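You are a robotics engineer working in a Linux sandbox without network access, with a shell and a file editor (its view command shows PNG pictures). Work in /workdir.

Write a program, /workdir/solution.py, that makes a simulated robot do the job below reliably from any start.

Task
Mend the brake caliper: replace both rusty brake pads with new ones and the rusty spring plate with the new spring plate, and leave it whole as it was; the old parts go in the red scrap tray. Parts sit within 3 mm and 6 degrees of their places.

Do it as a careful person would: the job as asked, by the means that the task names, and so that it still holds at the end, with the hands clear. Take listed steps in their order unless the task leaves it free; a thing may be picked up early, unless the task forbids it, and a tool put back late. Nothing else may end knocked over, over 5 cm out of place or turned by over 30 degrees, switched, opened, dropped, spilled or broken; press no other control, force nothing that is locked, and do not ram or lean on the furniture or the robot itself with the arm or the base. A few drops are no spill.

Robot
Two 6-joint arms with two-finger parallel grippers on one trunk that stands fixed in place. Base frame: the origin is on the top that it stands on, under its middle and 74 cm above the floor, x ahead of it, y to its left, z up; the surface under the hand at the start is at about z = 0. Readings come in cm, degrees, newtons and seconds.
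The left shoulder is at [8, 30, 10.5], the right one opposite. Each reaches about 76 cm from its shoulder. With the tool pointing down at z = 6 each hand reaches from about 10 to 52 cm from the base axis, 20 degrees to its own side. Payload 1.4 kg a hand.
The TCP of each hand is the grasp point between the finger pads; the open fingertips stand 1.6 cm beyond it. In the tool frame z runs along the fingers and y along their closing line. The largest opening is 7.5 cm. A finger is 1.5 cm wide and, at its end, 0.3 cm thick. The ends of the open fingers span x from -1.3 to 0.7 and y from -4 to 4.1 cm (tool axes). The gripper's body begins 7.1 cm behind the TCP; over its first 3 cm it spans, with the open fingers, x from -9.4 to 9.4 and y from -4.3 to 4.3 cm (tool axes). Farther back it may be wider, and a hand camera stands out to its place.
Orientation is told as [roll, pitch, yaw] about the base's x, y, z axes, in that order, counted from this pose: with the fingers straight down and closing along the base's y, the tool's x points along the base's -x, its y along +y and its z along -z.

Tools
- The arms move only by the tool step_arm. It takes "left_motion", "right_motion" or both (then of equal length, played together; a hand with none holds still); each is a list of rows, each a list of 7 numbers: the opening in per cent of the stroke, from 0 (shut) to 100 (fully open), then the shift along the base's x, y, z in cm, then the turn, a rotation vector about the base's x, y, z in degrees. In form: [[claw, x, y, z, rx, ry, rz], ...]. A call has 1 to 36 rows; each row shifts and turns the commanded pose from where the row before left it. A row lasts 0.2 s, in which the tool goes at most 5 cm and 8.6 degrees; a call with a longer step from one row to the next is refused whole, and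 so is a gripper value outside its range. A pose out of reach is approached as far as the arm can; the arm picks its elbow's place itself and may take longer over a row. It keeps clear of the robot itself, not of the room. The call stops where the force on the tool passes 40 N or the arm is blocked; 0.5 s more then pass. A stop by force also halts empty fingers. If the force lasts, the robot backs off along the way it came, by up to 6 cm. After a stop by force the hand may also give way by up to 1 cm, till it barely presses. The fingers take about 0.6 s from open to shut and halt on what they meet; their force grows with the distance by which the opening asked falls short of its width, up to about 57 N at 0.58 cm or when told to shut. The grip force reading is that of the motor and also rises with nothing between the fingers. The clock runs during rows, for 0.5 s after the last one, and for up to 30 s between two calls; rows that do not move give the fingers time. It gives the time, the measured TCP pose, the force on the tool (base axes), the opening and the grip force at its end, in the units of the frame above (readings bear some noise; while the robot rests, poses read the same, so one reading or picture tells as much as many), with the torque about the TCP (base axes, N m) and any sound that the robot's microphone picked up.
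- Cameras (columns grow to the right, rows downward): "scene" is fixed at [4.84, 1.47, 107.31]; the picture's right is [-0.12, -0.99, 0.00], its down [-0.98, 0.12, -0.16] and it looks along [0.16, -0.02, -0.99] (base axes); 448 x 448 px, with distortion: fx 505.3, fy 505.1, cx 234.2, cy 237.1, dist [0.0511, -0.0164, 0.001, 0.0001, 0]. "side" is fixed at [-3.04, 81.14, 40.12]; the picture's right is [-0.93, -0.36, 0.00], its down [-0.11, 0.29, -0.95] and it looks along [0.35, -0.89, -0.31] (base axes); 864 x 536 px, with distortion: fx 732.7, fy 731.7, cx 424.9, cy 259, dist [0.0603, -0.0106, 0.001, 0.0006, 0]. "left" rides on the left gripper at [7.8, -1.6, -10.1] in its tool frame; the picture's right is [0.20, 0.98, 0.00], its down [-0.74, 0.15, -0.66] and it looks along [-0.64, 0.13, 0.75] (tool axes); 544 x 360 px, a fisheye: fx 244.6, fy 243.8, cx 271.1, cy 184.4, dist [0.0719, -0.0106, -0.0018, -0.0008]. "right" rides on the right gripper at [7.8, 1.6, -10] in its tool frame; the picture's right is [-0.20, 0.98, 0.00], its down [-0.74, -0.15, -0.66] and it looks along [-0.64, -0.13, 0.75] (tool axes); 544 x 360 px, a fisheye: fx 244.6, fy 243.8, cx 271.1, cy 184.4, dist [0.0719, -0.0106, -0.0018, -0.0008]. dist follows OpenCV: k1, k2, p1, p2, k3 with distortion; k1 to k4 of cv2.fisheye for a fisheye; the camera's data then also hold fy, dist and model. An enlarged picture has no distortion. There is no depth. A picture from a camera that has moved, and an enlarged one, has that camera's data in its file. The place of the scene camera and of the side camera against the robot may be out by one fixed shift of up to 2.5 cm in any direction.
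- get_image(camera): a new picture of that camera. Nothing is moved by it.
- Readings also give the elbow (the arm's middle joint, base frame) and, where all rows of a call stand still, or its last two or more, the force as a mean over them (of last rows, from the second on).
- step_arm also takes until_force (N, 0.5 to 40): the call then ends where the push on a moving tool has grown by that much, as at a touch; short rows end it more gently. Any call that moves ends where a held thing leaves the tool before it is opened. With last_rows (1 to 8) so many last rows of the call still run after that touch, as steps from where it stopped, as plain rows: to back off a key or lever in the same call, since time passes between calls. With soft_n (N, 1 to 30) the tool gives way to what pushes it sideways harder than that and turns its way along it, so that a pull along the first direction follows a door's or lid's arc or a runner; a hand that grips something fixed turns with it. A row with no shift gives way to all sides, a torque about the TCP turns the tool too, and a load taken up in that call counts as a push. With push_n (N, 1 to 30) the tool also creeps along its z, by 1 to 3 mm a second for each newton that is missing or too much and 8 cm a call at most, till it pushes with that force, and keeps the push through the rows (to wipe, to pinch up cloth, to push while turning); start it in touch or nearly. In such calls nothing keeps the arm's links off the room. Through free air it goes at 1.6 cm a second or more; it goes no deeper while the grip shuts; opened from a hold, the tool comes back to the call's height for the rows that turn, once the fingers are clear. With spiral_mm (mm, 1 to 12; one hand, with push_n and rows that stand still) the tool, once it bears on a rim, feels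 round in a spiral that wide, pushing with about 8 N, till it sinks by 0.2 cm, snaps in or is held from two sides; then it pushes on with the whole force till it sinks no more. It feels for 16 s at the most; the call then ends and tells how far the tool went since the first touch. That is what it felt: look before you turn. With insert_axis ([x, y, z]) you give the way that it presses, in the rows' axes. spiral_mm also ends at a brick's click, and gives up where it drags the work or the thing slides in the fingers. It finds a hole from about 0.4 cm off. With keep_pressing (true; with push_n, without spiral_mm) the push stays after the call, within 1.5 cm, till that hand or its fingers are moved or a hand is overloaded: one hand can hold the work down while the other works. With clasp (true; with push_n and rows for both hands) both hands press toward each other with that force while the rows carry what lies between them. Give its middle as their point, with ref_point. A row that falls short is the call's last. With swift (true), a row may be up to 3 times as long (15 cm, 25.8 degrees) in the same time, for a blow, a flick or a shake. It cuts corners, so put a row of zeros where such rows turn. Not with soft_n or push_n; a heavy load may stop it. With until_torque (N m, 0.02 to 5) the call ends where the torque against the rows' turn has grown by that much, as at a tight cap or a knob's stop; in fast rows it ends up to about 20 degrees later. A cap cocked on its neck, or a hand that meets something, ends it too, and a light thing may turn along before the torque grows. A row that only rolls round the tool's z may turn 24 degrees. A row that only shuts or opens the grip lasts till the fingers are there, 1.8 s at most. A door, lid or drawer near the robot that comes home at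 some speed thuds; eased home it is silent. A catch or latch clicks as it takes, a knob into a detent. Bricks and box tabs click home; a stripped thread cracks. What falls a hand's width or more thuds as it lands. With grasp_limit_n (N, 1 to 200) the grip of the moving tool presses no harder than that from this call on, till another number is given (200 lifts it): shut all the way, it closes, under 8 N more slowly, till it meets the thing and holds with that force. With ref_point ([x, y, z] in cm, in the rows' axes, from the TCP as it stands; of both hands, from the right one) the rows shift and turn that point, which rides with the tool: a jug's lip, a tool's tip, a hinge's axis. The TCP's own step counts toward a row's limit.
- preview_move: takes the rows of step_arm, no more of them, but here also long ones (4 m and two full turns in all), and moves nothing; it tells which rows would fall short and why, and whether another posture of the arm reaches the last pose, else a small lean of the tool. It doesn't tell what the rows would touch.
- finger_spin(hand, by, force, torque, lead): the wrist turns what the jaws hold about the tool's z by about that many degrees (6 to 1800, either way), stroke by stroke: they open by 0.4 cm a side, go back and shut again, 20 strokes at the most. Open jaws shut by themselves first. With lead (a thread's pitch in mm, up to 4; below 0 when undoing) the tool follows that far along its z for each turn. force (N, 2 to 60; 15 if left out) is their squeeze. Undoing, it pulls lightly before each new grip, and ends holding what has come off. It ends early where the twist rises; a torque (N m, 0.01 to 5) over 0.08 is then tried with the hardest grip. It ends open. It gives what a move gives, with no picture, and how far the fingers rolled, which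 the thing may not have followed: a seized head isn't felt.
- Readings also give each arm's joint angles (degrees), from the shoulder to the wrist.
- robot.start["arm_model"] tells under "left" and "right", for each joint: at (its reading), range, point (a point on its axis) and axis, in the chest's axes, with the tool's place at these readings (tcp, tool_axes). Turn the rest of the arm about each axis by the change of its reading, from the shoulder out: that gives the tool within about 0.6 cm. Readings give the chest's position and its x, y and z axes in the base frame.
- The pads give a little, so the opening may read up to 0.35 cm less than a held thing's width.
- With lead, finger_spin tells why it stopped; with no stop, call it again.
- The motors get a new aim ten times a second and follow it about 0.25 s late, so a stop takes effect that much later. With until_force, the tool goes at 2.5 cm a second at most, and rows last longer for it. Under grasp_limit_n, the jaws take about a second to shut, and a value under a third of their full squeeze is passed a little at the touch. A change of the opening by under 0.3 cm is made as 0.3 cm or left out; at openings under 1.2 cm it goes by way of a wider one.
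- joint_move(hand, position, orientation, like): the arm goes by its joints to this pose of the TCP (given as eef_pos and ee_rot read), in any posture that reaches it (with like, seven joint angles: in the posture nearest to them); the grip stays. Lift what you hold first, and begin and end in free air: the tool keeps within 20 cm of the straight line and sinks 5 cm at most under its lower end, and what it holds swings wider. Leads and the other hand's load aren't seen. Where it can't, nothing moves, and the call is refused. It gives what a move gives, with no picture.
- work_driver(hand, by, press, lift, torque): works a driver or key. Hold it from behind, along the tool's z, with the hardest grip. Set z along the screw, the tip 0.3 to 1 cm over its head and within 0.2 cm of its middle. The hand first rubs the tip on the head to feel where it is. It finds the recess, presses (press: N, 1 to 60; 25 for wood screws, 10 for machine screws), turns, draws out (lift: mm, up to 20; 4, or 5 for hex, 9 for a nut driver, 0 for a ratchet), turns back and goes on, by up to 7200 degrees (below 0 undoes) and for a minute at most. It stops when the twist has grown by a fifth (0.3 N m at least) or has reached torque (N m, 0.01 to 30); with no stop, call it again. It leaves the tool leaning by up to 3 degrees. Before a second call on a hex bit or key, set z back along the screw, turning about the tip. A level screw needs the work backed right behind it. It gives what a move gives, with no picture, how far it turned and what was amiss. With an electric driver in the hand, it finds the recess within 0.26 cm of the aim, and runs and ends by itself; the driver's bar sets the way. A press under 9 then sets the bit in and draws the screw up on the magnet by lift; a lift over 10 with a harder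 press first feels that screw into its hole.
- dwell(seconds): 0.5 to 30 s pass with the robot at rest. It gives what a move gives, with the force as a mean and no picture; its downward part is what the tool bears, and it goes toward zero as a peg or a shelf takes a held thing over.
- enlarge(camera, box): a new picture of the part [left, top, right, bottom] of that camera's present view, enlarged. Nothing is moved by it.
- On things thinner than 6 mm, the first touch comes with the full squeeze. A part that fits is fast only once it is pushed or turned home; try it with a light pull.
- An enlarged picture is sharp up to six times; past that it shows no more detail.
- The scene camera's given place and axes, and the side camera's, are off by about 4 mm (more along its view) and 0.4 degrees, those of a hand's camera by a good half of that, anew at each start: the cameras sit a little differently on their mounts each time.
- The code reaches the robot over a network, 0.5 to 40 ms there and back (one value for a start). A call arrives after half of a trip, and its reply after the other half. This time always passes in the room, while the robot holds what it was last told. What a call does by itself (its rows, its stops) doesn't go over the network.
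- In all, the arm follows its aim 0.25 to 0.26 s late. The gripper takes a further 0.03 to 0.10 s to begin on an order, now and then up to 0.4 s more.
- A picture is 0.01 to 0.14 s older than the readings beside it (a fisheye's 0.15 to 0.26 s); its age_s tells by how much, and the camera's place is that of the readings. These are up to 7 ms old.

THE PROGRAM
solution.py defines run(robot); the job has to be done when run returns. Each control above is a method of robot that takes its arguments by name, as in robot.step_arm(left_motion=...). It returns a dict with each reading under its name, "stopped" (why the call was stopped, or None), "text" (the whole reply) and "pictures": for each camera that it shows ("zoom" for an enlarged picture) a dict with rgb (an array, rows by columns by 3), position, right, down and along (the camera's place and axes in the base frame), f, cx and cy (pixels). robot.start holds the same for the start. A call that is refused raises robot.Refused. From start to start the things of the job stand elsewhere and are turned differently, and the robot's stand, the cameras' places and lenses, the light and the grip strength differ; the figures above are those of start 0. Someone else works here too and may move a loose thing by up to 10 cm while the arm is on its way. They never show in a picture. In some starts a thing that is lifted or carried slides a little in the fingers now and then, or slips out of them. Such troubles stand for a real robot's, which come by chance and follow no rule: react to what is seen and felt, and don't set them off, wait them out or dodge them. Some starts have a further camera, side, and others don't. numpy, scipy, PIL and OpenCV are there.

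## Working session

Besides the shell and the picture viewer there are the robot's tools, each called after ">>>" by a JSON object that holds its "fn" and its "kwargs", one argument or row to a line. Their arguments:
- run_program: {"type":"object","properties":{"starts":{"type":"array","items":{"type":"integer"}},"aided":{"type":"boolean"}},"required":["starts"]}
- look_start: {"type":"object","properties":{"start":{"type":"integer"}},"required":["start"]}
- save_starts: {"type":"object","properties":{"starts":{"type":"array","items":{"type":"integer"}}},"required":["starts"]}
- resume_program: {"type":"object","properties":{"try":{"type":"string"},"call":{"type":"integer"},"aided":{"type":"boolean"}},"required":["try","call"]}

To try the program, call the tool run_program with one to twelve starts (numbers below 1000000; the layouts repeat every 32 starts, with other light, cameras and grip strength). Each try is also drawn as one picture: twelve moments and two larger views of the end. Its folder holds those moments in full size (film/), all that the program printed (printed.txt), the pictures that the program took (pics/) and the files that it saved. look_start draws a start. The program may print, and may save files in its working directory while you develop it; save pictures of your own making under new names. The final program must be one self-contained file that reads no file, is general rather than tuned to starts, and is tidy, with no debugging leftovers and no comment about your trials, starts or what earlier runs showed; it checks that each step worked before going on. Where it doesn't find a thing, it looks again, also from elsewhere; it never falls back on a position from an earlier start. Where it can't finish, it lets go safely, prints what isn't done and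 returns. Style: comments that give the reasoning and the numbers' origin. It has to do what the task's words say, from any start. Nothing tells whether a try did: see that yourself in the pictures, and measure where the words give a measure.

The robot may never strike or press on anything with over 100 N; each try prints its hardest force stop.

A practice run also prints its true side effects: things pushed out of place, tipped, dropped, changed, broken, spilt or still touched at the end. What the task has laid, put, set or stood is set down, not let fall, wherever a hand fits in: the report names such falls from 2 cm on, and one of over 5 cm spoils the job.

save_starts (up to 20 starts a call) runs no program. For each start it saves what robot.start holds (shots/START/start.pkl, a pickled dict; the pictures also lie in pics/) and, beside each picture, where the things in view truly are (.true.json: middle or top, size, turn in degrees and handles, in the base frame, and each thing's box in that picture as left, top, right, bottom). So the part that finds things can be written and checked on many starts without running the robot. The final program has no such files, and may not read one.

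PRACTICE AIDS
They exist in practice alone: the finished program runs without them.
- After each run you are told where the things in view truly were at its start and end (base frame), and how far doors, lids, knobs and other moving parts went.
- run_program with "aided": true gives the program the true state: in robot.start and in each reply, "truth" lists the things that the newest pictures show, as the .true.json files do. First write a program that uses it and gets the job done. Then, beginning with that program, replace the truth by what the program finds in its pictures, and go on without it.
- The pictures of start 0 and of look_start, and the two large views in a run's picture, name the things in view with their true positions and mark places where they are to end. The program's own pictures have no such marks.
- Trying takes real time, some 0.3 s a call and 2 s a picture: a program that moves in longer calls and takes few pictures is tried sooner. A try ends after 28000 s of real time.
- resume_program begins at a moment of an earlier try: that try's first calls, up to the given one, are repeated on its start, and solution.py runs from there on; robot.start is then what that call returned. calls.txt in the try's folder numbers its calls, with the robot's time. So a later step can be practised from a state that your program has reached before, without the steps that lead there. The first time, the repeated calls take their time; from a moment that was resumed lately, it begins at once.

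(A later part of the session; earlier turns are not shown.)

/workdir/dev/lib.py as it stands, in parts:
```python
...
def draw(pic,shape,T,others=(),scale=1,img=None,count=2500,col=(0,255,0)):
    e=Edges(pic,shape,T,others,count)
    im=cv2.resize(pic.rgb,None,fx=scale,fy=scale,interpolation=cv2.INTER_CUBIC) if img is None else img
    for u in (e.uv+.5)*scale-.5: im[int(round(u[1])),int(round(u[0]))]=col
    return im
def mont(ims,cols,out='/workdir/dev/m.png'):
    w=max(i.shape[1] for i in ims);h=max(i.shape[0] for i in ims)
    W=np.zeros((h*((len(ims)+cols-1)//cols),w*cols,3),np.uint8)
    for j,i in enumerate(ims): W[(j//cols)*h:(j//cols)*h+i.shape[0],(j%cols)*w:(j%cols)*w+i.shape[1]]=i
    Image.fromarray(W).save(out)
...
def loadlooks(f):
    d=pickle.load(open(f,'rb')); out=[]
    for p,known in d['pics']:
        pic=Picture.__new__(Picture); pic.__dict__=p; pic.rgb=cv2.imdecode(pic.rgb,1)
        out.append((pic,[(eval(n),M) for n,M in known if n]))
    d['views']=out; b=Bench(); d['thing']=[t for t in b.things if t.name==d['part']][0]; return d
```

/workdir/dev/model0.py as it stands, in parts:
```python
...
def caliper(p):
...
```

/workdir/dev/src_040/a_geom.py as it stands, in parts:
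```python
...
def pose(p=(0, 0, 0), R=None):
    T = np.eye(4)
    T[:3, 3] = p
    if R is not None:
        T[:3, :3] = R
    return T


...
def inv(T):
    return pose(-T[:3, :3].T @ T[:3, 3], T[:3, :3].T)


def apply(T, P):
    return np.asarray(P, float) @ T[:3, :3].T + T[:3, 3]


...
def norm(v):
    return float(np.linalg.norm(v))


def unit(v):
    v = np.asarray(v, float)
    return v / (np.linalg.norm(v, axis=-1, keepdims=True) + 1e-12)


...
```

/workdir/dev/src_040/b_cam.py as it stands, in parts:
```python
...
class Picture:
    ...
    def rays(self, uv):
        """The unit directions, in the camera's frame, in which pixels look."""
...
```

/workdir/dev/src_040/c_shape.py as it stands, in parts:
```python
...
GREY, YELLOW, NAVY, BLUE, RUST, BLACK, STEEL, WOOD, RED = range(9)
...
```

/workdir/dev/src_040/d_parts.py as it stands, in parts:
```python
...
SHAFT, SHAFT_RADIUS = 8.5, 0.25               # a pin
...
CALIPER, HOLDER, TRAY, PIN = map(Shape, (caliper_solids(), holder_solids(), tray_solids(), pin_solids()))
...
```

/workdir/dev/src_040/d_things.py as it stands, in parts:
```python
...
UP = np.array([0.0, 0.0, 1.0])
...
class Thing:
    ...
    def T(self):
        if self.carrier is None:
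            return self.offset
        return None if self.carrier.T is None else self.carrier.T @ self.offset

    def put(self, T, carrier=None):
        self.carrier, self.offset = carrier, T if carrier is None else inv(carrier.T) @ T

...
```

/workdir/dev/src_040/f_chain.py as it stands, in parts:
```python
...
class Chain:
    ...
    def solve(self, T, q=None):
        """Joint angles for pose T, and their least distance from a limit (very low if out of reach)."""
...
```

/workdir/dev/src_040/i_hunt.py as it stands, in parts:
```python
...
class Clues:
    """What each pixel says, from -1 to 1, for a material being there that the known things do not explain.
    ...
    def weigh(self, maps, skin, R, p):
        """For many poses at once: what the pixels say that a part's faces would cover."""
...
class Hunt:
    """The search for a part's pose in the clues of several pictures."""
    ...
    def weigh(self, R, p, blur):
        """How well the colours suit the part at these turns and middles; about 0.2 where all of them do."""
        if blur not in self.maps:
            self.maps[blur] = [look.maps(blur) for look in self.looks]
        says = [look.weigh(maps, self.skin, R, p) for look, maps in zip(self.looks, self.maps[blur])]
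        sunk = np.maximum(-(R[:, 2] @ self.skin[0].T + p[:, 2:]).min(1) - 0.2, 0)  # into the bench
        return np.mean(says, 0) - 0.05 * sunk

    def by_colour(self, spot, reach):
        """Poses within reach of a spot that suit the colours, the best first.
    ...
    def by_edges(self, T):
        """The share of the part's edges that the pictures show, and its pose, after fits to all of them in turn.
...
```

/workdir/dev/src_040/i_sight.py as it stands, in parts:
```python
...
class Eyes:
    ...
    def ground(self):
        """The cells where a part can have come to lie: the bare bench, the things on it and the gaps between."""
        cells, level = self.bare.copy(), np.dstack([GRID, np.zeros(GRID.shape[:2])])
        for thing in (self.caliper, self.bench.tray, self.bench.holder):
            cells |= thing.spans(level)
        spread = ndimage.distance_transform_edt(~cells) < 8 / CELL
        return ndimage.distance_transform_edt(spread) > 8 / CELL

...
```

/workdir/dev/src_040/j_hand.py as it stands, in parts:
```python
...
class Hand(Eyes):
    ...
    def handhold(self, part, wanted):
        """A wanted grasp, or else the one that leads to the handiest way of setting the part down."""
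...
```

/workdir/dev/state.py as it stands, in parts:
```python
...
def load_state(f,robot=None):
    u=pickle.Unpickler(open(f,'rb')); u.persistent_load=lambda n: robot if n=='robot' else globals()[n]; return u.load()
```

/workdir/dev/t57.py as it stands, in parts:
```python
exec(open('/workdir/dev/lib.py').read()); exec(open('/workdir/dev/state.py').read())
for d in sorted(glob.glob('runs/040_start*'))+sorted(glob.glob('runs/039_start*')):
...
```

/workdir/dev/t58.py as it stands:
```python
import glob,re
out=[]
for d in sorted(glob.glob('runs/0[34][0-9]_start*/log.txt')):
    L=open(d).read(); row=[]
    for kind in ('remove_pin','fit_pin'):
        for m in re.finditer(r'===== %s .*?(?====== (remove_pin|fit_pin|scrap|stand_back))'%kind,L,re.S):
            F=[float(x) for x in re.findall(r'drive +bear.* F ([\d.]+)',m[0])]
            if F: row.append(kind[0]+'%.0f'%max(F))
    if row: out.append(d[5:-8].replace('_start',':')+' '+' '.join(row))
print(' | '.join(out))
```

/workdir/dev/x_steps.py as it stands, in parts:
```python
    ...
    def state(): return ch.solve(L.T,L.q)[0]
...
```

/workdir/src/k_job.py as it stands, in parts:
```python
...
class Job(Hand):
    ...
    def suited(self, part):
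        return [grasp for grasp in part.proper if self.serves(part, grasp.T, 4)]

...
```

```bash
cd /workdir && grep -n "def pin_solids" -A12 src/d_parts.py && cat > dev/t59.py <<'EOF'
exec(open('/workdir/dev/lib.py').read()); exec(open('/workdir/dev/state.py').read())
from scipy.optimize import least_squares
f='runs/040_start296/L094_PIN.pkl'; d=loadlooks(f); th=d['thing']; j=load_state('runs/040_start296/state_369.pkl'); g=j.ground()
spot=np.r_[d['spot'][:2],8]; H=Hunt([Clues(p,k,spot,g) for p,k in d['views']],th)
def tri(uvs):
    A=np.zeros((3,3)); b=np.zeros(3)
    for l,uv in zip(H.looks,uvs):
        if uv is None: continue
        r=l.pic.T[:3,:3]@l.pic.rays(np.array([uv],float))[0]; M=np.eye(3)-np.outer(r,r); A+=M; b+=M@l.pic.T[:3,3]
    return np.linalg.solve(A,b)
tip=tri([(449,358),(652-544,278),(1205-1088,344)]); neck=tri([(378,327),(755-544,211),None]); print(tip,neck,norm(tip-neck))
x=unit(neck-tip); y=unit(np.cross(UP,x)); T=pose(tip+SHAFT*x,np.c_[x,y,np.cross(x,y)])
s,T2=H.by_edges(T); print(s,apply(T2,th.shape.middle),T2[:3,0],apply(inv(j.caliper.T),apply(T2,[(-SHAFT,0,0),(0,0,0),(2.2,0,0)])))
for b in (.5,.3,.15,.07): print(b,H.weigh(T2[None,:3,:3],(T2@H.middle)[None,:3,3],b))
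for M in H.by_colour(spot,10): print(apply(M,th.shape.middle),M[:3,0],H.weigh(M[None,:3,:3],(M@H.middle)[None,:3,3],.07))
mont([draw(l.pic,PIN,inv(l.pic.T)@T2,[(s,inv(l.pic.T)@M) for s,M in l.known]) for l in H.looks]+[np.dstack([(127+127*l.says[STEEL]).astype(np.uint8)]*2+[(127+127*l.says[BLACK]).astype(np.uint8)]) for l in H.looks],3)
wanted=j.suited(j.bench.pins[0]); p=j.bench.pins[0]; p.put(T2)
try: print(j.handhold(p,wanted)[1])
except Trouble as e: print(e)
EOF
python3 dev/t59.py
```

```text
55:def pin_solids():
56-    """The origin is on the axis where the head begins; the shaft points along -x."""
57-    return (turned(BLACK, [(0, HEAD_RADIUS), (HEAD - 0.2, HEAD_RADIUS), (HEAD, HEAD_RADIUS - 0.2)], 0, 0)
58-            + turned(STEEL, [(0, SHAFT_RADIUS), (0.45 - SHAFT, SHAFT_RADIUS), (-SHAFT, 0.04)], 0, 0))
59-
60-
61-def holder_solids():
62-    y = (-5.6, 5.6)
63-    return (block(WOOD, (-5, 5), y, (0, 0.4)) + block(WOOD, (-1.95, 1.95), y, (0.4, 2.35))
64-            + mirrored(block(WOOD, (3.7, 5), y, (0.4, 2.35)), 0))
65-
66-
67-def tray_solids():
[ 41.18 -26.49  11.65] [ 41.14 -26.48   2.91] 8.744225621928257
0.5023299616523272 [ 41.15 -26.56   6.31] [ 0.01  0.   -1.  ] [[ 5.77 -0.74 11.66]
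 [ 5.8  -0.7   3.16]
 [ 5.81 -0.69  0.96]]
0.5 [0.01]
0.3 [0.03]
0.15 [0.05]
0.07 [0.06]
[ 38.34 -23.14   5.52] [0.62 0.6  0.51] [0.09]
[ 39.06 -27.66   1.46] [0.78 0.56 0.27] [0.09]
[ 39.9  -28.15   0.75] [0.71 0.69 0.15] [0.09]
[ 38.44 -27.01   1.83] [0.92 0.3  0.25] [0.09]
[ 38.89 -27.38   3.43] [ 0.84  0.5  -0.2 ] [0.09]
[ 38.82 -26.72   1.47] [0.93 0.32 0.17] [0.08]
[ 38.61 -26.98   3.32] [ 0.9   0.42 -0.12] [0.08]
[ 38.5  -26.9    1.74] [0.93 0.3  0.2 ] [0.08]
Grasp(T=array([[ 0.87, -0.  ,  0.5 , -7.2 ],
       [-0.  , -1.  , -0.  ,  0.  ],
       [ 0.5 ,  0.  , -0.87,  1.21],
       [ 0.  ,  0.  ,  0.  ,  1.  ]]), thickness=0.5, opening=2.1, flaw=0.24, askew=0.0)
```

```bash
cd /workdir && timeout 500 python3 dev/mock.py 8 0 20 4 2>&1 | tail -8
```

```text
/workdir/src/g_arm.py:165: RuntimeWarning: divide by zero encountered in divide
  down, up = np.maximum(np.array([q - self.real.low, self.real.high - q]) - 3, 0) / (YIELD + FLEX)
/workdir/src/g_arm.py:165: RuntimeWarning: invalid value encountered in divide
  down, up = np.maximum(np.array([q - self.real.low, self.real.high - q]) - 3, 0) / (YIELD + FLEX)
8 7s 254 1099 ['pin[33, -43]', 'pin[23, -54]', '[-8, -6]', '[10, 5]', '[10, -6]', 'begin near leaflet 2.7']
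0 9s 269 1247 ['pin[33, 47]', 'pin[20, 54]', '[-8, -6]', '[9, 6]', '[9, -6]', 'regrasp new spring plate']
20 7s 253 1144 ['pin[33, -40]', 'pin[29, -53]', '[-5, -9]', '[4, 10]', '[2, 1]']
4 6s 251 1078 ['pin[29, -50]', 'pin[19, 6]', '[-8, -6]', '[10, 5]', '[10, -6]']
```

>>> {"fn": "run_program", "kwargs": {
  "starts": [328,322,324,325,327,329,330,332,334,336,340,345]
}}

```text
start 328: the program ran to its end; ended at 578 s after 468 calls; force stops 0; side effects: none; picture: runs/041_start328/film.png
truly, at the start (base frame, cm): new blue brake pad middle [19.8, -8.5, 4.8], turned -58.0 degrees; new blue brake pad middle [16.8, -3.7, 4.8], turned 122.0 degrees; new spring plate middle [11.0, 10.8, 1.7], turned 75.0 degrees; pad pin middle [36.5, -25.6, 8.4], turned -45.0 degrees; pad pin middle [41.8, -20.2, 8.4], turned -45.0 degrees; rusty brake pad middle [39.8, -23.6, 7.2], turned -45.0 degrees; rusty brake pad middle [37.2, -21.0, 7.2], turned 135.0 degrees; rusty spring plate middle [38.5, -22.3, 8.9], turned -45.0 degrees; red scrap tray inside top [63.3, -42.1, 0.4], turned -45.0 degrees; pad paste tub middle [33.2, 31.8, 2.8], turned -57.0 degrees; caliper cleaner aerosol middle [24.7, 41.7, 10.0], turned -37.0 degrees; red scrap tray middle [63.3, -42.1, 1.8], turned -45.0 degrees; leaflet middle [52.5, 4.2, 13.3], turned -46.0 degrees; pad holder middle [18.3, -6.1, 1.2], turned -58.0 degrees
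truly, at the end (base frame, cm): new blue brake pad middle [39.8, -23.5, 7.2], turned -45.0 degrees; new blue brake pad middle [37.3, -21.0, 7.2], turned 135.0 degrees; new spring plate middle [38.6, -22.2, 8.9], turned -45.0 degrees; pad pin middle [36.5, -25.6, 8.4], turned -132.0 degrees; pad pin middle [41.8, -20.2, 8.4], turned 45.0 degrees; rusty brake pad middle [70.9, -42.0, 1.2], turned -46.0 degrees; rusty brake pad middle [63.6, -49.8, 1.2], turned 134.0 degrees; rusty spring plate middle [54.5, -40.7, 2.1], turned -45.0 degrees; red scrap tray inside top [63.3, -42.1, 0.4], turned -45.0 degrees; caliper cleaner aerosol middle [24.7, 41.7, 10.0], turned -37.0 degrees; pad paste tub middle [33.2, 31.8, 2.8], turned -57.0 degrees
The caliper is mended, and the old parts are in the tray.

start 322: the program ran to its end; ended at 626 s after 477 calls; force stops 0; side effects: none; picture: runs/041_start322/film.png
truly, at the start (base frame, cm): new blue brake pad middle [25.2, 21.4, 4.8], turned -74.0 degrees; new blue brake pad middle [23.7, 26.8, 4.8], turned 106.0 degrees; new spring plate middle [38.6, 42.9, 1.7], turned 122.0 degrees; pad pin middle [27.7, 6.1, 8.4], turned -90.0 degrees; pad pin middle [35.3, 6.1, 8.4], turned -90.0 degrees; rusty brake pad middle [31.5, 5.2, 7.2], turned -90.0 degrees; rusty brake pad middle [31.5, 8.8, 7.2], turned 90.0 degrees; rusty spring plate middle [31.5, 7.0, 8.9], turned -90.0 degrees; red scrap tray inside top [35.0, -24.5, 0.4], turned -90.0 degrees; red scrap tray middle [35.0, -24.5, 1.8], turned -90.0 degrees; pad holder middle [24.4, 24.1, 1.2], turned -74.0 degrees; leaflet middle [54.3, 11.8, 13.3], turned -92.0 degrees; caliper brush middle [62.9, -35.5, 1.9], turned -81.0 degrees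; pad paste tub middle [66.0, 49.0, 2.8], turned -102.0 degrees; caliper cleaner aerosol middle [67.0, 62.0, 10.0], turned -82.0 degrees
truly, at the end (base frame, cm): new blue brake pad middle [31.5, 5.2, 7.2], turned -90.0 degrees; new blue brake pad middle [31.5, 8.8, 7.2], turned 90.0 degrees; new spring plate middle [31.5, 7.0, 8.9], turned 90.0 degrees; pad pin middle [27.7, 6.1, 8.4], turned -4.0 degrees; pad pin middle [35.3, 6.1, 8.4], turned 0.0 degrees; rusty brake pad middle [40.4, -29.9, 1.2], turned -91.0 degrees; rusty brake pad middle [29.8, -30.3, 1.2], turned 89.0 degrees; rusty spring plate middle [29.9, -16.9, 2.1], turned -96.0 degrees; red scrap tray inside top [35.0, -24.5, 0.4], turned -90.0 degrees; pad holder middle [24.5, 24.0, 1.2], turned -74.0 degrees; red scrap tray middle [35.0, -24.5, 1.8], turned -90.0 degrees
The caliper is mended, and the old parts are in the tray.

start 324: the program ran to its end; ended at 687 s after 498 calls; force stops 0; side effects: none; picture: runs/041_start324/film.png
truly, at the start (base frame, cm): new blue brake pad middle [12.6, -15.5, 4.8], turned -23.0 degrees; new blue brake pad middle [7.5, -13.3, 4.8], turned 157.0 degrees; new spring plate middle [35.1, -8.1, 1.7], turned -115.0 degrees; pad pin middle [29.4, -25.6, 8.4], turned -45.0 degrees; pad pin middle [34.8, -20.2, 8.4], turned -45.0 degrees; rusty brake pad middle [32.8, -23.6, 7.2], turned -45.0 degrees; rusty brake pad middle [30.2, -21.0, 7.2], turned 135.0 degrees; rusty spring plate middle [31.5, -22.3, 8.9], turned -45.0 degrees; red scrap tray inside top [56.2, -42.1, 0.4], turned -45.0 degrees; pad paste tub middle [26.2, 31.8, 2.8], turned -57.0 degrees; caliper cleaner aerosol middle [17.7, 41.7, 10.0], turned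 -37.0 degrees; red scrap tray middle [56.2, -42.1, 1.8], turned -45.0 degrees; leaflet middle [52.6, -3.2, 13.3], turned -44.0 degrees; pad holder middle [10.1, -14.4, 1.2], turned -23.0 degrees; sleeve case middle [67.5, 46.5, 16.8], turned 140.0 degrees; sleeve case lid middle [66.5, 45.4, 22.3], turned to -0.0 degrees (shut 0.0, open 105.0)
truly, at the end (base frame, cm): new blue brake pad middle [32.7, -23.5, 7.2], turned -45.0 degrees; new blue brake pad middle [30.2, -21.1, 7.2], turned 135.0 degrees; new spring plate middle [31.4, -22.3, 8.9], turned 136.0 degrees; pad pin middle [29.4, -25.6, 8.4], turned 45.0 degrees; pad pin middle [34.8, -20.2, 8.4], turned 44.0 degrees; rusty brake pad middle [63.9, -42.2, 1.2], turned -47.0 degrees; rusty brake pad middle [56.4, -49.9, 1.2], turned 133.0 degrees; rusty spring plate middle [47.0, -40.6, 2.1], turned -45.0 degrees; red scrap tray inside top [56.2, -42.1, 0.4], turned -45.0 degrees; caliper cleaner aerosol middle [17.7, 41.7, 10.0], turned -37.0 degrees; pad paste tub middle [26.2, 31.8, 2.8], turned -57.0 degrees; pad holder middle [10.1, -14.4, 1.2], turned -23.0 degrees
truly, parts that move: sleeve case lid turns from 0 (shut) to 105 (open) degrees: -0 at the start, -0 to -0 on the way, -0 at the end
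The caliper is mended, and the old parts are in the tray.

start 325: the program ran to its end; ended at 568 s after 456 calls; force stops 0; side effects: none; picture: runs/041_start325/film.png
truly, at the start (base frame, cm): new blue brake pad middle [30.9, 22.7, 4.8], turned -92.0 degrees; new blue brake pad middle [31.0, 28.3, 4.8], turned 88.0 degrees; new spring plate middle [15.8, 7.2, 1.7], turned -12.0 degrees; pad pin middle [27.7, 6.1, 8.4], turned -90.0 degrees; pad pin middle [35.3, 6.1, 8.4], turned -90.0 degrees; rusty brake pad middle [31.5, 5.2, 7.2], turned -90.0 degrees; rusty brake pad middle [31.5, 8.8, 7.2], turned 90.0 degrees; rusty spring plate middle [31.5, 7.0, 8.9], turned -90.0 degrees; red scrap tray inside top [35.0, -24.5, 0.4], turned -90.0 degrees; red scrap tray middle [35.0, -24.5, 1.8], turned -90.0 degrees; pad holder middle [31.0, 25.5, 1.2], turned -92.0 degrees; caliper brush middle [62.9, -35.5, 1.9], turned -81.0 degrees; leaflet middle [59.7, 9.5, 13.3], turned -93.0 degrees; pad paste tub middle [66.0, 49.0, 2.8], turned -102.0 degrees; caliper cleaner aerosol middle [67.0, 62.0, 10.0], turned -82.0 degrees
truly, at the end (base frame, cm): new blue brake pad middle [31.5, 5.2, 7.2], turned -90.0 degrees; new blue brake pad middle [31.5, 8.8, 7.2], turned 90.0 degrees; new spring plate middle [31.4, 7.0, 8.9], turned -90.0 degrees; pad pin middle [27.7, 6.1, 8.4], turned 0.0 degrees; pad pin middle [35.3, 6.1, 8.4], turned -180.0 degrees; rusty brake pad middle [40.2, -30.2, 1.2], turned -92.0 degrees; rusty brake pad middle [29.8, -30.6, 1.2], turned 88.0 degrees; rusty spring plate middle [29.7, -16.8, 2.1], turned -90.0 degrees; red scrap tray inside top [35.0, -24.5, 0.4], turned -90.0 degrees; pad holder middle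 [31.0, 25.5, 1.2], turned -92.0 degrees; red scrap tray middle [35.0, -24.5, 1.8], turned -90.0 degrees
The caliper is mended, and the old parts are in the tray.

start 327: the program ran to its end; ended at 580 s after 457 calls; force stops 0; side effects: none; picture: runs/041_start327/film.png
truly, at the start (base frame, cm): new blue brake pad middle [30.2, 20.8, 4.8], turned -97.0 degrees; new blue brake pad middle [30.9, 26.3, 4.8], turned 83.0 degrees; new spring plate middle [27.6, 36.6, 1.7], turned 65.0 degrees; pad pin middle [27.7, 6.1, 8.4], turned -90.0 degrees; pad pin middle [35.3, 6.1, 8.4], turned -90.0 degrees; rusty brake pad middle [31.5, 5.2, 7.2], turned -90.0 degrees; rusty brake pad middle [31.5, 8.8, 7.2], turned 90.0 degrees; rusty spring plate middle [31.5, 7.0, 8.9], turned -90.0 degrees; red scrap tray inside top [35.0, -24.5, 0.4], turned -90.0 degrees; red scrap tray middle [35.0, -24.5, 1.8], turned -90.0 degrees; pad holder middle [30.5, 23.5, 1.2], turned -97.0 degrees; leaflet middle [56.3, 16.2, 13.3], turned -95.0 degrees; caliper brush middle [62.9, -35.5, 1.9], turned -81.0 degrees; pad paste tub middle [66.0, 49.0, 2.8], turned -102.0 degrees; caliper cleaner aerosol middle [67.0, 62.0, 10.0], turned -82.0 degrees
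truly, at the end (base frame, cm): new blue brake pad middle [31.5, 5.2, 7.2], turned -90.0 degrees; new blue brake pad middle [31.5, 8.8, 7.2], turned 90.0 degrees; new spring plate middle [31.6, 7.0, 8.9], turned -90.0 degrees; pad pin middle [27.7, 6.1, 8.4], turned -1.0 degrees; pad pin middle [35.3, 6.1, 8.4], turned -2.0 degrees; rusty brake pad middle [40.2, -30.1, 1.2], turned 89.0 degrees; rusty brake pad middle [30.0, -30.2, 1.2], turned 89.0 degrees; rusty spring plate middle [29.6, -16.7, 2.1], turned -92.0 degrees; red scrap tray inside top [35.0, -24.5, 0.4], turned -90.0 degrees; pad holder middle [30.5, 23.5, 1.2], turned -97.0 degrees; red scrap tray middle [35.0, -24.5, 1.8], turned -90.0 degrees
The caliper is mended, and the old parts are in the tray.

start 329: the program ran to its end; ended at 573 s after 469 calls; force stops 0; side effects: none; picture: runs/041_start329/film.png
truly, at the start (base frame, cm): new blue brake pad middle [22.1, -17.2, 4.8], turned -35.0 degrees; new blue brake pad middle [17.5, -14.0, 4.8], turned 145.0 degrees; new spring plate middle [15.4, 0.5, 1.7], turned 142.0 degrees; pad pin middle [36.5, -25.6, 8.4], turned -45.0 degrees; pad pin middle [41.8, -20.2, 8.4], turned -45.0 degrees; rusty brake pad middle [39.8, -23.6, 7.2], turned -45.0 degrees; rusty brake pad middle [37.2, -21.0, 7.2], turned 135.0 degrees; rusty spring plate middle [38.5, -22.3, 8.9], turned -45.0 degrees; red scrap tray inside top [63.3, -42.1, 0.4], turned -45.0 degrees; pad paste tub middle [33.2, 31.8, 2.8], turned -57.0 degrees; caliper cleaner aerosol middle [24.7, 41.7, 10.0], turned -37.0 degrees; leaflet middle [50.2, -4.6, 13.3], turned -47.0 degrees; pad holder middle [19.8, -15.6, 1.2], turned -35.0 degrees; red scrap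 tray middle [63.3, -42.1, 1.8], turned -45.0 degrees; sleeve case middle [74.6, 46.5, 16.8], turned 140.0 degrees; sleeve case lid middle [73.6, 45.4, 22.3], turned to -0.0 degrees (shut 0.0, open 105.0)
truly, at the end (base frame, cm): new blue brake pad middle [39.8, -23.5, 7.2], turned -45.0 degrees; new blue brake pad middle [37.2, -21.0, 7.2], turned 135.0 degrees; new spring plate middle [38.3, -22.3, 8.9], turned 135.0 degrees; pad pin middle [36.5, -25.6, 8.4], turned 45.0 degrees; pad pin middle [41.8, -20.2, 8.4], turned -133.0 degrees; rusty brake pad middle [70.5, -42.1, 1.2], turned -48.0 degrees; rusty brake pad middle [63.4, -49.8, 1.2], turned 132.0 degrees; rusty spring plate middle [54.6, -40.9, 2.1], turned -50.0 degrees; red scrap tray inside top [63.3, -42.1, 0.4], turned -45.0 degrees; caliper cleaner aerosol middle [24.7, 41.7, 10.0], turned -37.0 degrees; pad paste tub middle [33.2, 31.8, 2.8], turned -57.0 degrees; pad holder middle [19.8, -15.6, 1.2], turned -35.0 degrees
truly, parts that move: sleeve case lid turns from 0 (shut) to 105 (open) degrees: -0 at the start, -0 to -0 on the way, -0 at the end
The caliper is mended, and the old parts are in the tray.

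start 330: the program ran to its end; ended at 592 s after 475 calls; force stops 0; side effects: none; picture: runs/041_start330/film.png
truly, at the start (base frame, cm): new blue brake pad middle [27.3, 19.6, 4.8], turned -87.0 degrees; new blue brake pad middle [27.1, 25.2, 4.8], turned 93.0 degrees; new spring plate middle [42.1, 47.3, 1.7], turned 105.0 degrees; pad pin middle [27.7, 6.1, 8.4], turned -90.0 degrees; pad pin middle [35.3, 6.1, 8.4], turned -90.0 degrees; rusty brake pad middle [31.5, 5.2, 7.2], turned -90.0 degrees; rusty brake pad middle [31.5, 8.8, 7.2], turned 90.0 degrees; rusty spring plate middle [31.5, 7.0, 8.9], turned -90.0 degrees; red scrap tray inside top [35.0, -24.5, 0.4], turned -90.0 degrees; red scrap tray middle [35.0, -24.5, 1.8], turned -90.0 degrees; pad holder middle [27.2, 22.4, 1.2], turned -87.0 degrees; leaflet middle [58.4, 15.1, 13.3], turned -89.0 degrees; caliper brush middle [62.9, -35.5, 1.9], turned -81.0 degrees; pad paste tub middle [66.0, 49.0, 2.8], turned -102.0 degrees; caliper cleaner aerosol middle [67.0, 62.0, 10.0], turned -82.0 degrees
truly, at the end (base frame, cm): new blue brake pad middle [31.5, 5.2, 7.2], turned -90.0 degrees; new blue brake pad middle [31.5, 8.8, 7.2], turned 90.0 degrees; new spring plate middle [31.5, 7.0, 8.9], turned 90.0 degrees; pad pin middle [27.7, 6.1, 8.4], turned 0.0 degrees; pad pin middle [35.3, 6.1, 8.4], turned 6.0 degrees; rusty brake pad middle [40.1, -29.7, 1.2], turned -93.0 degrees; rusty brake pad middle [29.6, -30.4, 1.2], turned 87.0 degrees; rusty spring plate middle [29.5, -17.1, 2.1], turned -90.0 degrees; red scrap tray inside top [35.0, -24.5, 0.4], turned -90.0 degrees; pad holder middle [27.2, 22.4, 1.2], turned -87.0 degrees; red scrap tray middle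 [35.0, -24.5, 1.8], turned -90.0 degrees
The caliper is mended, and the old parts are in the tray.

start 332: the program ran to its end; ended at 599 s after 504 calls; force stops 0; side effects: none; picture: runs/041_start332/film.png
truly, at the start (base frame, cm): new blue brake pad middle [29.4, -9.9, 4.8], turned -56.0 degrees; new blue brake pad middle [26.3, -5.3, 4.8], turned 124.0 degrees; new spring plate middle [22.3, 5.1, 1.7], turned -110.0 degrees; pad pin middle [36.5, -25.6, 8.4], turned -45.0 degrees; pad pin middle [41.8, -20.2, 8.4], turned -45.0 degrees; rusty brake pad middle [39.8, -23.6, 7.2], turned -45.0 degrees; rusty brake pad middle [37.2, -21.0, 7.2], turned 135.0 degrees; rusty spring plate middle [38.5, -22.3, 8.9], turned -45.0 degrees; red scrap tray inside top [63.3, -42.1, 0.4], turned -45.0 degrees; pad paste tub middle [33.2, 31.8, 2.8], turned -57.0 degrees; caliper cleaner aerosol middle [24.7, 41.7, 10.0], turned -37.0 degrees; pad holder middle [27.9, -7.6, 1.2], turned -56.0 degrees; red scrap tray middle [63.3, -42.1, 1.8], turned -45.0 degrees; leaflet middle [51.9, 1.5, 13.3], turned -43.0 degrees
truly, at the end (base frame, cm): new blue brake pad middle [39.7, -23.6, 7.2], turned -45.0 degrees; new blue brake pad middle [37.2, -21.0, 7.2], turned 135.0 degrees; new spring plate middle [38.5, -22.2, 8.9], turned 135.0 degrees; pad pin middle [36.5, -25.6, 8.4], turned 45.0 degrees; pad pin middle [41.8, -20.2, 8.4], turned -135.0 degrees; rusty brake pad middle [70.7, -41.7, 1.2], turned -45.0 degrees; rusty brake pad middle [63.5, -49.7, 1.2], turned 134.0 degrees; rusty spring plate middle [54.7, -40.8, 2.1], turned -45.0 degrees; red scrap tray inside top [63.3, -42.1, 0.4], turned -45.0 degrees; caliper cleaner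 aerosol middle [24.7, 41.7, 10.0], turned -37.0 degrees; pad paste tub middle [33.2, 31.8, 2.8], turned -57.0 degrees
The caliper is mended, and the old parts are in the tray.

start 334: the program ran to its end; ended at 616 s after 465 calls; force stops 0; side effects: none; picture: runs/041_start334/film.png
truly, at the start (base frame, cm): new blue brake pad middle [41.7, 21.4, 4.8], turned -89.0 degrees; new blue brake pad middle [41.6, 27.0, 4.8], turned 91.0 degrees; new spring plate middle [39.3, 37.1, 1.7], turned -71.0 degrees; pad pin middle [27.7, 6.1, 8.4], turned -90.0 degrees; pad pin middle [35.3, 6.1, 8.4], turned -90.0 degrees; rusty brake pad middle [31.5, 5.2, 7.2], turned -90.0 degrees; rusty brake pad middle [31.5, 8.8, 7.2], turned 90.0 degrees; rusty spring plate middle [31.5, 7.0, 8.9], turned -90.0 degrees; red scrap tray inside top [35.0, -24.5, 0.4], turned -90.0 degrees; pad holder middle [41.7, 24.2, 1.2], turned -89.0 degrees; red scrap tray middle [35.0, -24.5, 1.8], turned -90.0 degrees; caliper brush middle [62.9, -35.5, 1.9], turned -81.0 degrees; pad paste tub middle [66.0, 49.0, 2.8], turned -102.0 degrees; leaflet middle [61.5, 2.5, 13.3], turned -87.0 degrees; caliper cleaner aerosol middle [67.0, 62.0, 10.0], turned -82.0 degrees
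truly, at the end (base frame, cm): new blue brake pad middle [31.6, 5.2, 7.2], turned -90.0 degrees; new blue brake pad middle [31.5, 8.8, 7.2], turned 90.0 degrees; new spring plate middle [31.5, 7.1, 8.9], turned -90.0 degrees; pad pin middle [27.7, 6.1, 8.4], turned 0.0 degrees; pad pin middle [35.3, 6.1, 8.4], turned -180.0 degrees; rusty brake pad middle [40.2, -29.9, 1.2], turned -91.0 degrees; rusty brake pad middle [30.0, -30.2, 1.2], turned 89.0 degrees; rusty spring plate middle [29.6, -17.0, 2.1], turned -96.0 degrees; red scrap tray inside top [35.0, -24.5, 0.4], turned -90.0 degrees; red scrap tray middle [35.0, -24.5, 1.8], turned -90.0 degrees; pad holder middle [41.7, 24.2, 1.2], turned -89.0 degrees
The caliper is mended, and the old parts are in the tray.

start 336: the program ran to its end; ended at 600 s after 477 calls; force stops 0; side effects: none; picture: runs/041_start336/film.png
truly, at the start (base frame, cm): new blue brake pad middle [15.8, -9.5, 4.8], turned -61.0 degrees; new blue brake pad middle [13.1, -4.6, 4.8], turned 119.0 degrees; new spring plate middle [12.0, 19.0, 1.7], turned 114.0 degrees; pad pin middle [29.4, -25.6, 8.4], turned -45.0 degrees; pad pin middle [34.8, -20.2, 8.4], turned -45.0 degrees; rusty brake pad middle [32.8, -23.6, 7.2], turned -45.0 degrees; rusty brake pad middle [30.2, -21.0, 7.2], turned 135.0 degrees; rusty spring plate middle [31.5, -22.3, 8.9], turned -45.0 degrees; red scrap tray inside top [56.2, -42.1, 0.4], turned -45.0 degrees; pad paste tub middle [26.2, 31.8, 2.8], turned -57.0 degrees; caliper cleaner aerosol middle [17.7, 41.7, 10.0], turned -37.0 degrees; pad holder middle [14.5, -7.0, 1.2], turned -61.0 degrees; red scrap tray middle [56.2, -42.1, 1.8], turned -45.0 degrees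; leaflet middle [58.1, -5.0, 13.3], turned -47.0 degrees; sleeve case middle [67.5, 46.5, 16.8], turned 140.0 degrees; sleeve case lid middle [66.5, 45.4, 22.3], turned to -0.0 degrees (shut 0.0, open 105.0)
truly, at the end (base frame, cm): new blue brake pad middle [32.7, -23.6, 7.2], turned -45.0 degrees; new blue brake pad middle [30.2, -21.1, 7.2], turned 135.0 degrees; new spring plate middle [31.4, -22.2, 8.9], turned -45.0 degrees; pad pin middle [29.4, -25.6, 8.4], turned 45.0 degrees; pad pin middle [34.8, -20.2, 8.4], turned -135.0 degrees; rusty brake pad middle [63.9, -41.9, 1.2], turned -45.0 degrees; rusty brake pad middle [56.7, -49.9, 1.2], turned 135.0 degrees; rusty spring plate middle [47.0, -40.8, 2.1], turned -45.0 degrees; red scrap tray inside top [56.3, -42.1, 0.4], turned -45.0 degrees; caliper cleaner aerosol middle [17.7, 41.7, 10.0], turned -37.0 degrees; pad paste tub middle [26.2, 31.8, 2.8], turned -57.0 degrees
truly, parts that move: sleeve case lid turns from 0 (shut) to 105 (open) degrees: -0 at the start, -0 to -0 on the way, -0 at the end
The caliper is mended, and the old parts are in the tray.

start 340: the program ran to its end; ended at 563 s after 458 calls; force stops 0; side effects: none; picture: runs/041_start340/film.png
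truly, at the start (base frame, cm): new blue brake pad middle [14.9, -7.2, 4.8], turned -7.0 degrees; new blue brake pad middle [9.4, -6.5, 4.8], turned 173.0 degrees; new spring plate middle [42.9, 3.1, 1.7], turned -113.0 degrees; pad pin middle [29.4, -11.4, 8.4], turned -45.0 degrees; pad pin middle [34.8, -6.1, 8.4], turned -45.0 degrees; rusty brake pad middle [32.8, -9.4, 7.2], turned -45.0 degrees; rusty brake pad middle [30.2, -6.8, 7.2], turned 135.0 degrees; rusty spring plate middle [31.5, -8.1, 8.9], turned -45.0 degrees; red scrap tray inside top [56.2, -27.9, 0.4], turned -45.0 degrees; red scrap tray middle [56.2, -27.9, 1.8], turned -45.0 degrees; pad paste tub middle [26.2, 46.0, 2.8], turned -57.0 degrees; caliper cleaner aerosol middle [17.7, 55.9, 10.0], turned -37.0 degrees; leaflet middle [57.0, 10.9, 13.3], turned -43.0 degrees; pad holder middle [12.1, -6.9, 1.2], turned -7.0 degrees
truly, at the end (base frame, cm): new blue brake pad middle [32.7, -9.4, 7.2], turned -45.0 degrees; new blue brake pad middle [30.2, -6.9, 7.2], turned 135.0 degrees; new spring plate middle [31.4, -8.2, 8.9], turned 135.0 degrees; pad pin middle [29.4, -11.4, 8.4], turned -135.0 degrees; pad pin middle [34.8, -6.0, 8.4], turned -135.0 degrees; rusty brake pad middle [64.7, -26.2, 1.2], turned 169.0 degrees; rusty brake pad middle [57.4, -33.5, 1.2], turned -100.0 degrees; rusty spring plate middle [47.3, -30.6, 2.1], turned 45.0 degrees; red scrap tray inside top [56.2, -27.9, 0.4], turned -45.0 degrees; caliper cleaner aerosol middle [17.7, 55.9, 10.0], turned -37.0 degrees; pad paste tub middle [26.2, 46.0, 2.8], turned -57.0 degrees
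The caliper is mended, and the old parts are in the tray.

start 345: the program ran to its end; ended at 586 s after 475 calls; force stops 0; side effects: none; picture: runs/041_start345/film.png
truly, at the start (base frame, cm): new blue brake pad middle [15.5, -13.6, 4.8], turned -64.0 degrees; new blue brake pad middle [13.0, -8.6, 4.8], turned 116.0 degrees; new spring plate middle [8.7, 11.7, 1.7], turned 4.0 degrees; pad pin middle [36.5, -25.6, 8.4], turned -45.0 degrees; pad pin middle [41.8, -20.2, 8.4], turned -45.0 degrees; rusty brake pad middle [39.8, -23.6, 7.2], turned -45.0 degrees; rusty brake pad middle [37.2, -21.0, 7.2], turned 135.0 degrees; rusty spring plate middle [38.5, -22.3, 8.9], turned -45.0 degrees; red scrap tray inside top [63.3, -42.1, 0.4], turned -45.0 degrees; pad paste tub middle [33.2, 31.8, 2.8], turned -57.0 degrees; caliper cleaner aerosol middle [24.7, 41.7, 10.0], turned -37.0 degrees; leaflet middle [51.5, -0.7, 13.3], turned -34.0 degrees; red scrap tray middle [63.3, -42.1, 1.8], turned -45.0 degrees; pad holder middle [14.2, -11.1, 1.2], turned -64.0 degrees; sleeve case middle [74.6, 46.5, 16.8], turned 140.0 degrees; sleeve case lid middle [73.6, 45.4, 22.3], turned to -0.0 degrees (shut 0.0, open 105.0)
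truly, at the end (base frame, cm): new blue brake pad middle [39.8, -23.5, 7.2], turned -45.0 degrees; new blue brake pad middle [37.3, -21.0, 7.2], turned 135.0 degrees; new spring plate middle [38.5, -22.1, 8.9], turned 135.0 degrees; pad pin middle [36.5, -25.6, 8.4], turned 46.0 degrees; pad pin middle [41.8, -20.2, 8.4], turned 45.0 degrees; rusty brake pad middle [70.9, -42.4, 1.2], turned -45.0 degrees; rusty brake pad middle [64.2, -50.0, 1.2], turned 135.0 degrees; rusty spring plate middle [54.3, -40.6, 2.1], turned -44.0 degrees; red scrap tray inside top [63.4, -42.2, 0.4], turned -45.0 degrees; caliper cleaner aerosol middle [24.7, 41.7, 10.0], turned -37.0 degrees; pad paste tub middle [33.2, 31.8, 2.8], turned -57.0 degrees
truly, parts that move: sleeve case lid turns from 0 (shut) to 105 (open) degrees: -0 at the start, -0 to -0 on the way, -0 at the end
The caliper is mended, and the old parts are in the tray.
```

```bash
cd /workdir && rm -rf dev/src_041 && cp -r src dev/src_041; grep -H TROUBLE runs/041_start*/log.txt | cut -c1-200; ls runs/041_start329 | grep -v "^f[0-9]\|^state\|^L[0-9]"; for d in runs/041_start*; do echo -n "$d "; grep -c "thread_pi push" $d/log.txt; done | tr '\n' ' '; python3 dev/t58.py | tr '|' '\n' | tail -12 | tr '\n' '|'
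```

```text
runs/041_start322/log.txt:TROUBLE the move was stopped: stopped in row 2 (left hand): the held thing left the tool; the commanded pose is now the measured one @bear,play,play,send #125
runs/041_start322/log.txt:TROUBLE the part has left the hand @sail,play,play,send #126
runs/041_start324/log.txt:TROUBLE the move was stopped: stopped in row 17 (right hand): the held thing left the tool; the commanded pose is now the measured one @sail,play,play,send #99
runs/041_start324/log.txt:TROUBLE the part has left the hand @sail,play,play,send #100
runs/041_start324/log.txt:TROUBLE the new pad does not sit right @persist,g,fit_pad,leave #342
runs/041_start336/log.txt:TROUBLE the move was stopped: a row was out of reach @set_down,let_go,jaws,send #236
runs/041_start336/log.txt:TROUBLE the move was stopped: a row was out of reach @sail,play,play,send #237
calls.txt
film
film.png
log.txt
pics
printed.txt
solution.py
runs/041_start322 8 runs/041_start324 10 runs/041_start325 8 runs/041_start327 8 runs/041_start328 10 runs/041_start329 8 runs/041_start330 8 runs/041_start332 34 runs/041_start334 8 runs/041_start336 8 runs/041_start340 8 runs/041_start345 8  041:322 r20 r14 f21 f21 | 041:324 r19 r16 f22 f18 | 041:325 r18 r13 f21 f16 | 041:327 r17 r20 f15 f21 | 041:328 r19 r17 f16 f18 | 041:329 r20 r19 f17 f19 | 041:330 r24 r17 f22 f17 | 041:332 r18 r17 f24 f22 | 041:334 r18 r16 f14 f17 | 041:336 r18 r16 f23 f16 | 041:340 r18 r15 f20 f16 | 041:345 r15 r20 f16 f19|
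```

```bash
cd /workdir && sed -n '/===== fit_spring/,/===== fit_pin/p' runs/041_start329/log.txt | cut -c1-170; grep -n "def spring_solids" -A16 src/d_parts.py; sed -n 1,54p src/d_parts.py
```

```text
===== fit_spring new spring plate #318 649s
===== pick new spring plate  #318 649s
  hold wanted 1.6 tip [0.  0.  1.9] dir [ 0.31  0.   -0.95] world dir [ 0.24 -0.19 -0.95] x [-0.75  0.58 -0.31] 0s
    reaches   travel T [-33.32  -0.21   7.76] e [-0.27  0.    0.05] [-0.2  0.2  0.1] f [-1.  3.  1.] w 2.78  #319
  f067_NEW_SPRING sight 0.63 744 [ 0.21 -0.08  0.07 -0.07  0.21 -0.08]
    settle    glide  T [-32.82  -0.18   6.15] e [-0.    0.08  0.28] [-0.3  0.1 -0.3] f [-0. -0.  2.] w 2.78  #322
    settle    glide  T [-32.93  -0.12   5.91] e [-0.11  0.14  0.04] [ 0.1  0.3 -0. ] f [-1.  2.  2.] w 2.78  #323
    settle    glide  T [-32.84  -0.25   5.86] e [-0.03  0.01 -0.01] [-0.1  0.2 -0.2] f [-3.  5.  1.] w 2.78  #324
    close_on  push   T [-32.82  -0.45   4.52] e [ 0.01 -0.2  -0.05] [-0.5 -0.3  0.2] f [ 2. -0.  3.] w 2.78  #325
    close_on  push   T [-32.83  -0.36   3.22] e [-0.02 -0.11 -0.05] [-0.5 -0.3  0.2] f [ 1. -0.  2.] w 2.78  #326
    pick      lift   H [-32.32  -0.31   0.53] e [ 0.02 -0.15 -0.07] [-0.2 -0.1  0.1] f [ 1. -0. -4.] w 1.53  #328
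    pick      lift   H [-32.32  -0.25   1.26] e [ 0.02 -0.08 -0.09] [-0.4 -0.2  0.1] f [-1. -0. -4.] w 1.53  #329
    pick      lift   H [-32.27  -0.29   2.03] e [ 0.06 -0.12 -0.07] [-0.3 -0.2 -0.1] f [-2.  1. -3.] w 1.53  #330
    pick      lift   H [-32.24  -0.37   2.74] e [ 0.11 -0.21 -0.11] [-0.2 -0.1  0. ] f [-1. -1. -3.] w 1.53  #331
  f068_NEW_SPRING <genexpr> 0.52 756 [ 0.02 -0.01  0.01  0.03  0.81 -0.06]
  grip change [-0.05 -0.02  0.   -0.01  0.81  0.07]
    reaches   travel H [ 0.29 -0.02 12.98] e [-0.06 -0.02 -0.02] [-0.1  0.   0.2] f [2. 7. 2.] w 1.53  #334
  f069_CALIPER sight_caliper 0.54 577 [ 0.02  0.02 -0.02 -0.09 -0.16 -0.09]
  f070_NEW_SPRING <genexpr> 0.54 769 [-0.05  0.01  0.04 -0.   -0.43  0.08]
  grip change [ 0.05  0.01 -0.06 -0.04 -0.33 -0.08]
    settle    glide  H [ 0.31 -0.06 12.72] e [-0.05 -0.04  0.11] [-0.2 -0.3  0.1] f [-1.  0.  3.] w 1.53  #338
    settle    glide  H [ 0.38  0.03 12.6 ] e [ 0.03  0.02 -0.  ] [ 0.3 -0.  -0.2] f [1. 3. 2.] w 1.53  #339
    g         fit_sp H [ 0.26 -0.   12.01] e [-0.08 -0.   -0.08] [ 0.   0.2 -0. ] f [0. 4. 3.] w 1.53  #340
    g         fit_sp H [ 0.36 -0.08 11.44] e [ 0.03 -0.07 -0.11] [-0.1  0.3 -0.1] f [1. 6. 2.] w 1.53  #341
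    g         fit_sp H [-0.05 -0.04 11.5 ] e [-0.03 -0.05 -0.05] [0.  0.3 0.3] f [2. 7. 2.] w 1.53  #342
    g         fit_sp H [-0.2  -0.07 11.49] e [ 0.14 -0.07 -0.06] [ 0.  -0.1 -0. ] f [4. 5. 2.] w 1.53  #343
    g         fit_sp H [-0.22 -0.16 11.03] e [ 0.12 -0.14 -0.03] [-0.2 -0.2 -0.2] f [1. 1. 2.] w 1.53  #344
    g         fit_sp H [-0.1  -0.09 10.68] e [ 0.19 -0.08  0.13] [-0.1 -0.2 -0.2] f [-0.  1.  3.] w 1.53  #345
    g         fit_sp H [ 0.16 -0.19 10.01] e [ 0.22 -0.17  0.  ] [-0.2 -0.7 -0.5] f [-2. -6. -3.] w 1.53  #346
    g         fit_sp H [ 0.15 -0.21  9.36] e [ 0.13 -0.18 -0.05] [-0.4 -0.5 -0.3] f [-2. -5. -3.] w 1.53  #347
    g         fit_sp H [-0.11 -0.23  8.69] e [-0.09 -0.21 -0.11] [-0.3  0.3  0. ] f [1. 3. 2.] w 1.53  #348
    g         fit_sp H [-0.03 -0.14  8.17] e [-0.02 -0.13 -0.13] [-0.1  0.2  0. ] f [1. 3. 2.] w 1.53  #349
    g         fit_sp H [ 0.03 -0.09  7.67] e [ 0.04 -0.09 -0.03] [ 0.   0.1 -0. ] f [ 0. -0.  2.] w 1.53  #350
    g         fit_sp H [-0.02 -0.19  7.12] e [-0.01 -0.18  0.02] [-0.2  0.2 -0.1] f [2. 3. 9.] w 1.53  #351
    let_go    glide  T [-0.58 -0.32 15.42] e [-0.08 -0.14 -0.02] [-0.2  0.1 -0. ] f [-3. -5. -3.] w 2.83  #353
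  f071_NEW_SPRING sight_lodged 0.69 445 [-0.04 -0.19 -0.07 -0.31  0.1  -0.22]
===== fit_pin pin #355 705s
46:def spring_solids(stuff):
47-    """The origin is under the handle; the wings, which the pins hold down, lie along y."""
48-    half = block(stuff, (-1.95, 1.95), (0.78, 1.6), (0, 0.14))
49-    half += plate(stuff, (-0.9, 0.9), [(1.6, 0), (1.46, 0.14), (2.0, 0.88), (2.05, 0.74)])
50-    half += block(stuff, (-0.9, 0.9), (2.0, 4.9), (0.74, 0.88))
51-    half += block(stuff, (-0.9, 0.9), (0.66, HANDLE_WIDTH / 2), (0, HANDLE_HEIGHT))
52-    return block(stuff, (-0.9, 0.9), (-0.66, 0.66), (HANDLE_HEIGHT - 0.14, HANDLE_HEIGHT)) + mirrored(half, 1)
53-
54-
55-def pin_solids():
56-    """The origin is on the axis where the head begins; the shaft points along -x."""
57-    return (turned(BLACK, [(0, HEAD_RADIUS), (HEAD - 0.2, HEAD_RADIUS), (HEAD, HEAD_RADIUS - 0.2)], 0, 0)
58-            + turned(STEEL, [(0, SHAFT_RADIUS), (0.45 - SHAFT, SHAFT_RADIUS), (-SHAFT, 0.04)], 0, 0))
59-
60-
61-def holder_solids():
62-    y = (-5.6, 5.6)
# ---------------------------------------------------------------------------
# The things of the job. Their sizes were measured in close-up pictures.
# The caliper's frame has its origin on the bench under its middle, x along the
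# pins toward their heads, y along the pads and z up.
# ---------------------------------------------------------------------------

WALL_IN, WALL_OUT, WALL_TOP = 2.63, 4.0, 9.4  # the two walls that carry the pins
WINDOW, BRIDGE_TOP = 5.08, 9.0                # the bridges join the walls at y = +-WINDOW
DISC_TOP = 6.6
PAD_HEIGHT, PAD_PLATE, PAD_TAB = 8.8, 0.5, 2.4
HANDLE_HEIGHT, HANDLE_WIDTH = 3.4, 1.6        # the bow on the spring plate
SHAFT, SHAFT_RADIUS = 8.5, 0.25               # a pin
HEAD, HEAD_RADIUS = 2.2, 0.63
TRAY_FLOOR, TRAY_RIM, TRAY_INSIDE = 0.4, 3.5, (10.2, 11.2)

# Where the parts sit in the caliper, and the new pads in their holder.
PAD_SEATS = [turn(z=a) @ move(2.57, 0, 2.8) for a in (0, 180)]
SPRING_SEAT = move(z=7.2)
PIN_SEATS = [move(WALL_OUT, y, 8.48) for y in (-3.8, 3.8)]
HOLDER_SEATS = [turn(z=a) @ move(3.56, 0, 0.4) for a in (0, 180)]


def caliper_solids():
    x = (WALL_IN, WALL_OUT)
    quarter = plate(YELLOW, x, [(2.9, 1), (5.2, 1), (7.2, 4), (7.2, 8.4), (6.2, WALL_TOP), (3.3, WALL_TOP), (2.9, 9)])
    quarter += plate(YELLOW, x, [(1.8, 1), (2.9, 1), (2.9, 6.3), (1.8, 4.8)])
    quarter += turned(YELLOW, [(WALL_OUT, 2.0), (5.45, 2.0), (6.1, 1.6)], 3.9, 4.1)
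    quarter += turned(BLACK, [(WALL_OUT, 0.68), (4.45, 0.68)], 6.3, 6.6, 6)
    quarter += block(YELLOW, (1.08, WALL_IN), (WINDOW, 6.4), (1, 6.8))
    bridge = plate(YELLOW, (-WALL_IN, WALL_IN), [(WINDOW, 6.8), (7.2, 6.8), (7.2, 8.4), (6.6, BRIDGE_TOP),
                                                 (WINDOW + 0.3, BRIDGE_TOP), (WINDOW, BRIDGE_TOP - 0.3)])
    return (bevelled(NAVY, (-8.5, 8.5), (-8.8, 8.8), (0, 1), 0.2) + mirrored(quarter, 0, 1) + mirrored(bridge, 1)
            + mirrored(block(YELLOW, x, (-1.8, 1.8), (1, 4.8)), 0) + block(GREY, (-1, 1), (-8, 8), (1, DISC_TOP)))


def pad_solids(stuff):
    """The origin is at the foot of the plate's back; the lining faces -x."""
    x, top = (-PAD_PLATE, 0), PAD_HEIGHT
    half = plate(stuff, x, [(1.2, 5.2), (1.8, 5.2), (1.2, 6)])
    half += plate(stuff, x, [(2.8, 5.2), (4.8, 5.2), (4.8, 6.2), (4.4, 6.6), (3.2, 6.6), (2.8, 6.2)])
    tab = plate(stuff, x, [(-1.2, 5.2), (1.2, 5.2), (1.2, top - 0.5), (0.7, top), (-0.7, top), (-1.2, top - 0.5)])
    return (block(stuff, x, (-5, 5), (0, 5.2)) + tab + mirrored(half, 1)
            + bevelled(GREY, (-1.5, -PAD_PLATE), (-4.7, 4.7), (0, 4.4), 0.13))


def spring_solids(stuff):
    """The origin is under the handle; the wings, which the pins hold down, lie along y."""
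    half = block(stuff, (-1.95, 1.95), (0.78, 1.6), (0, 0.14))
    half += plate(stuff, (-0.9, 0.9), [(1.6, 0), (1.46, 0.14), (2.0, 0.88), (2.05, 0.74)])
    half += block(stuff, (-0.9, 0.9), (2.0, 4.9), (0.74, 0.88))
    half += block(stuff, (-0.9, 0.9), (0.66, HANDLE_WIDTH / 2), (0, HANDLE_HEIGHT))
    return block(stuff, (-0.9, 0.9), (-0.66, 0.66), (HANDLE_HEIGHT - 0.14, HANDLE_HEIGHT)) + mirrored(half, 1)
```

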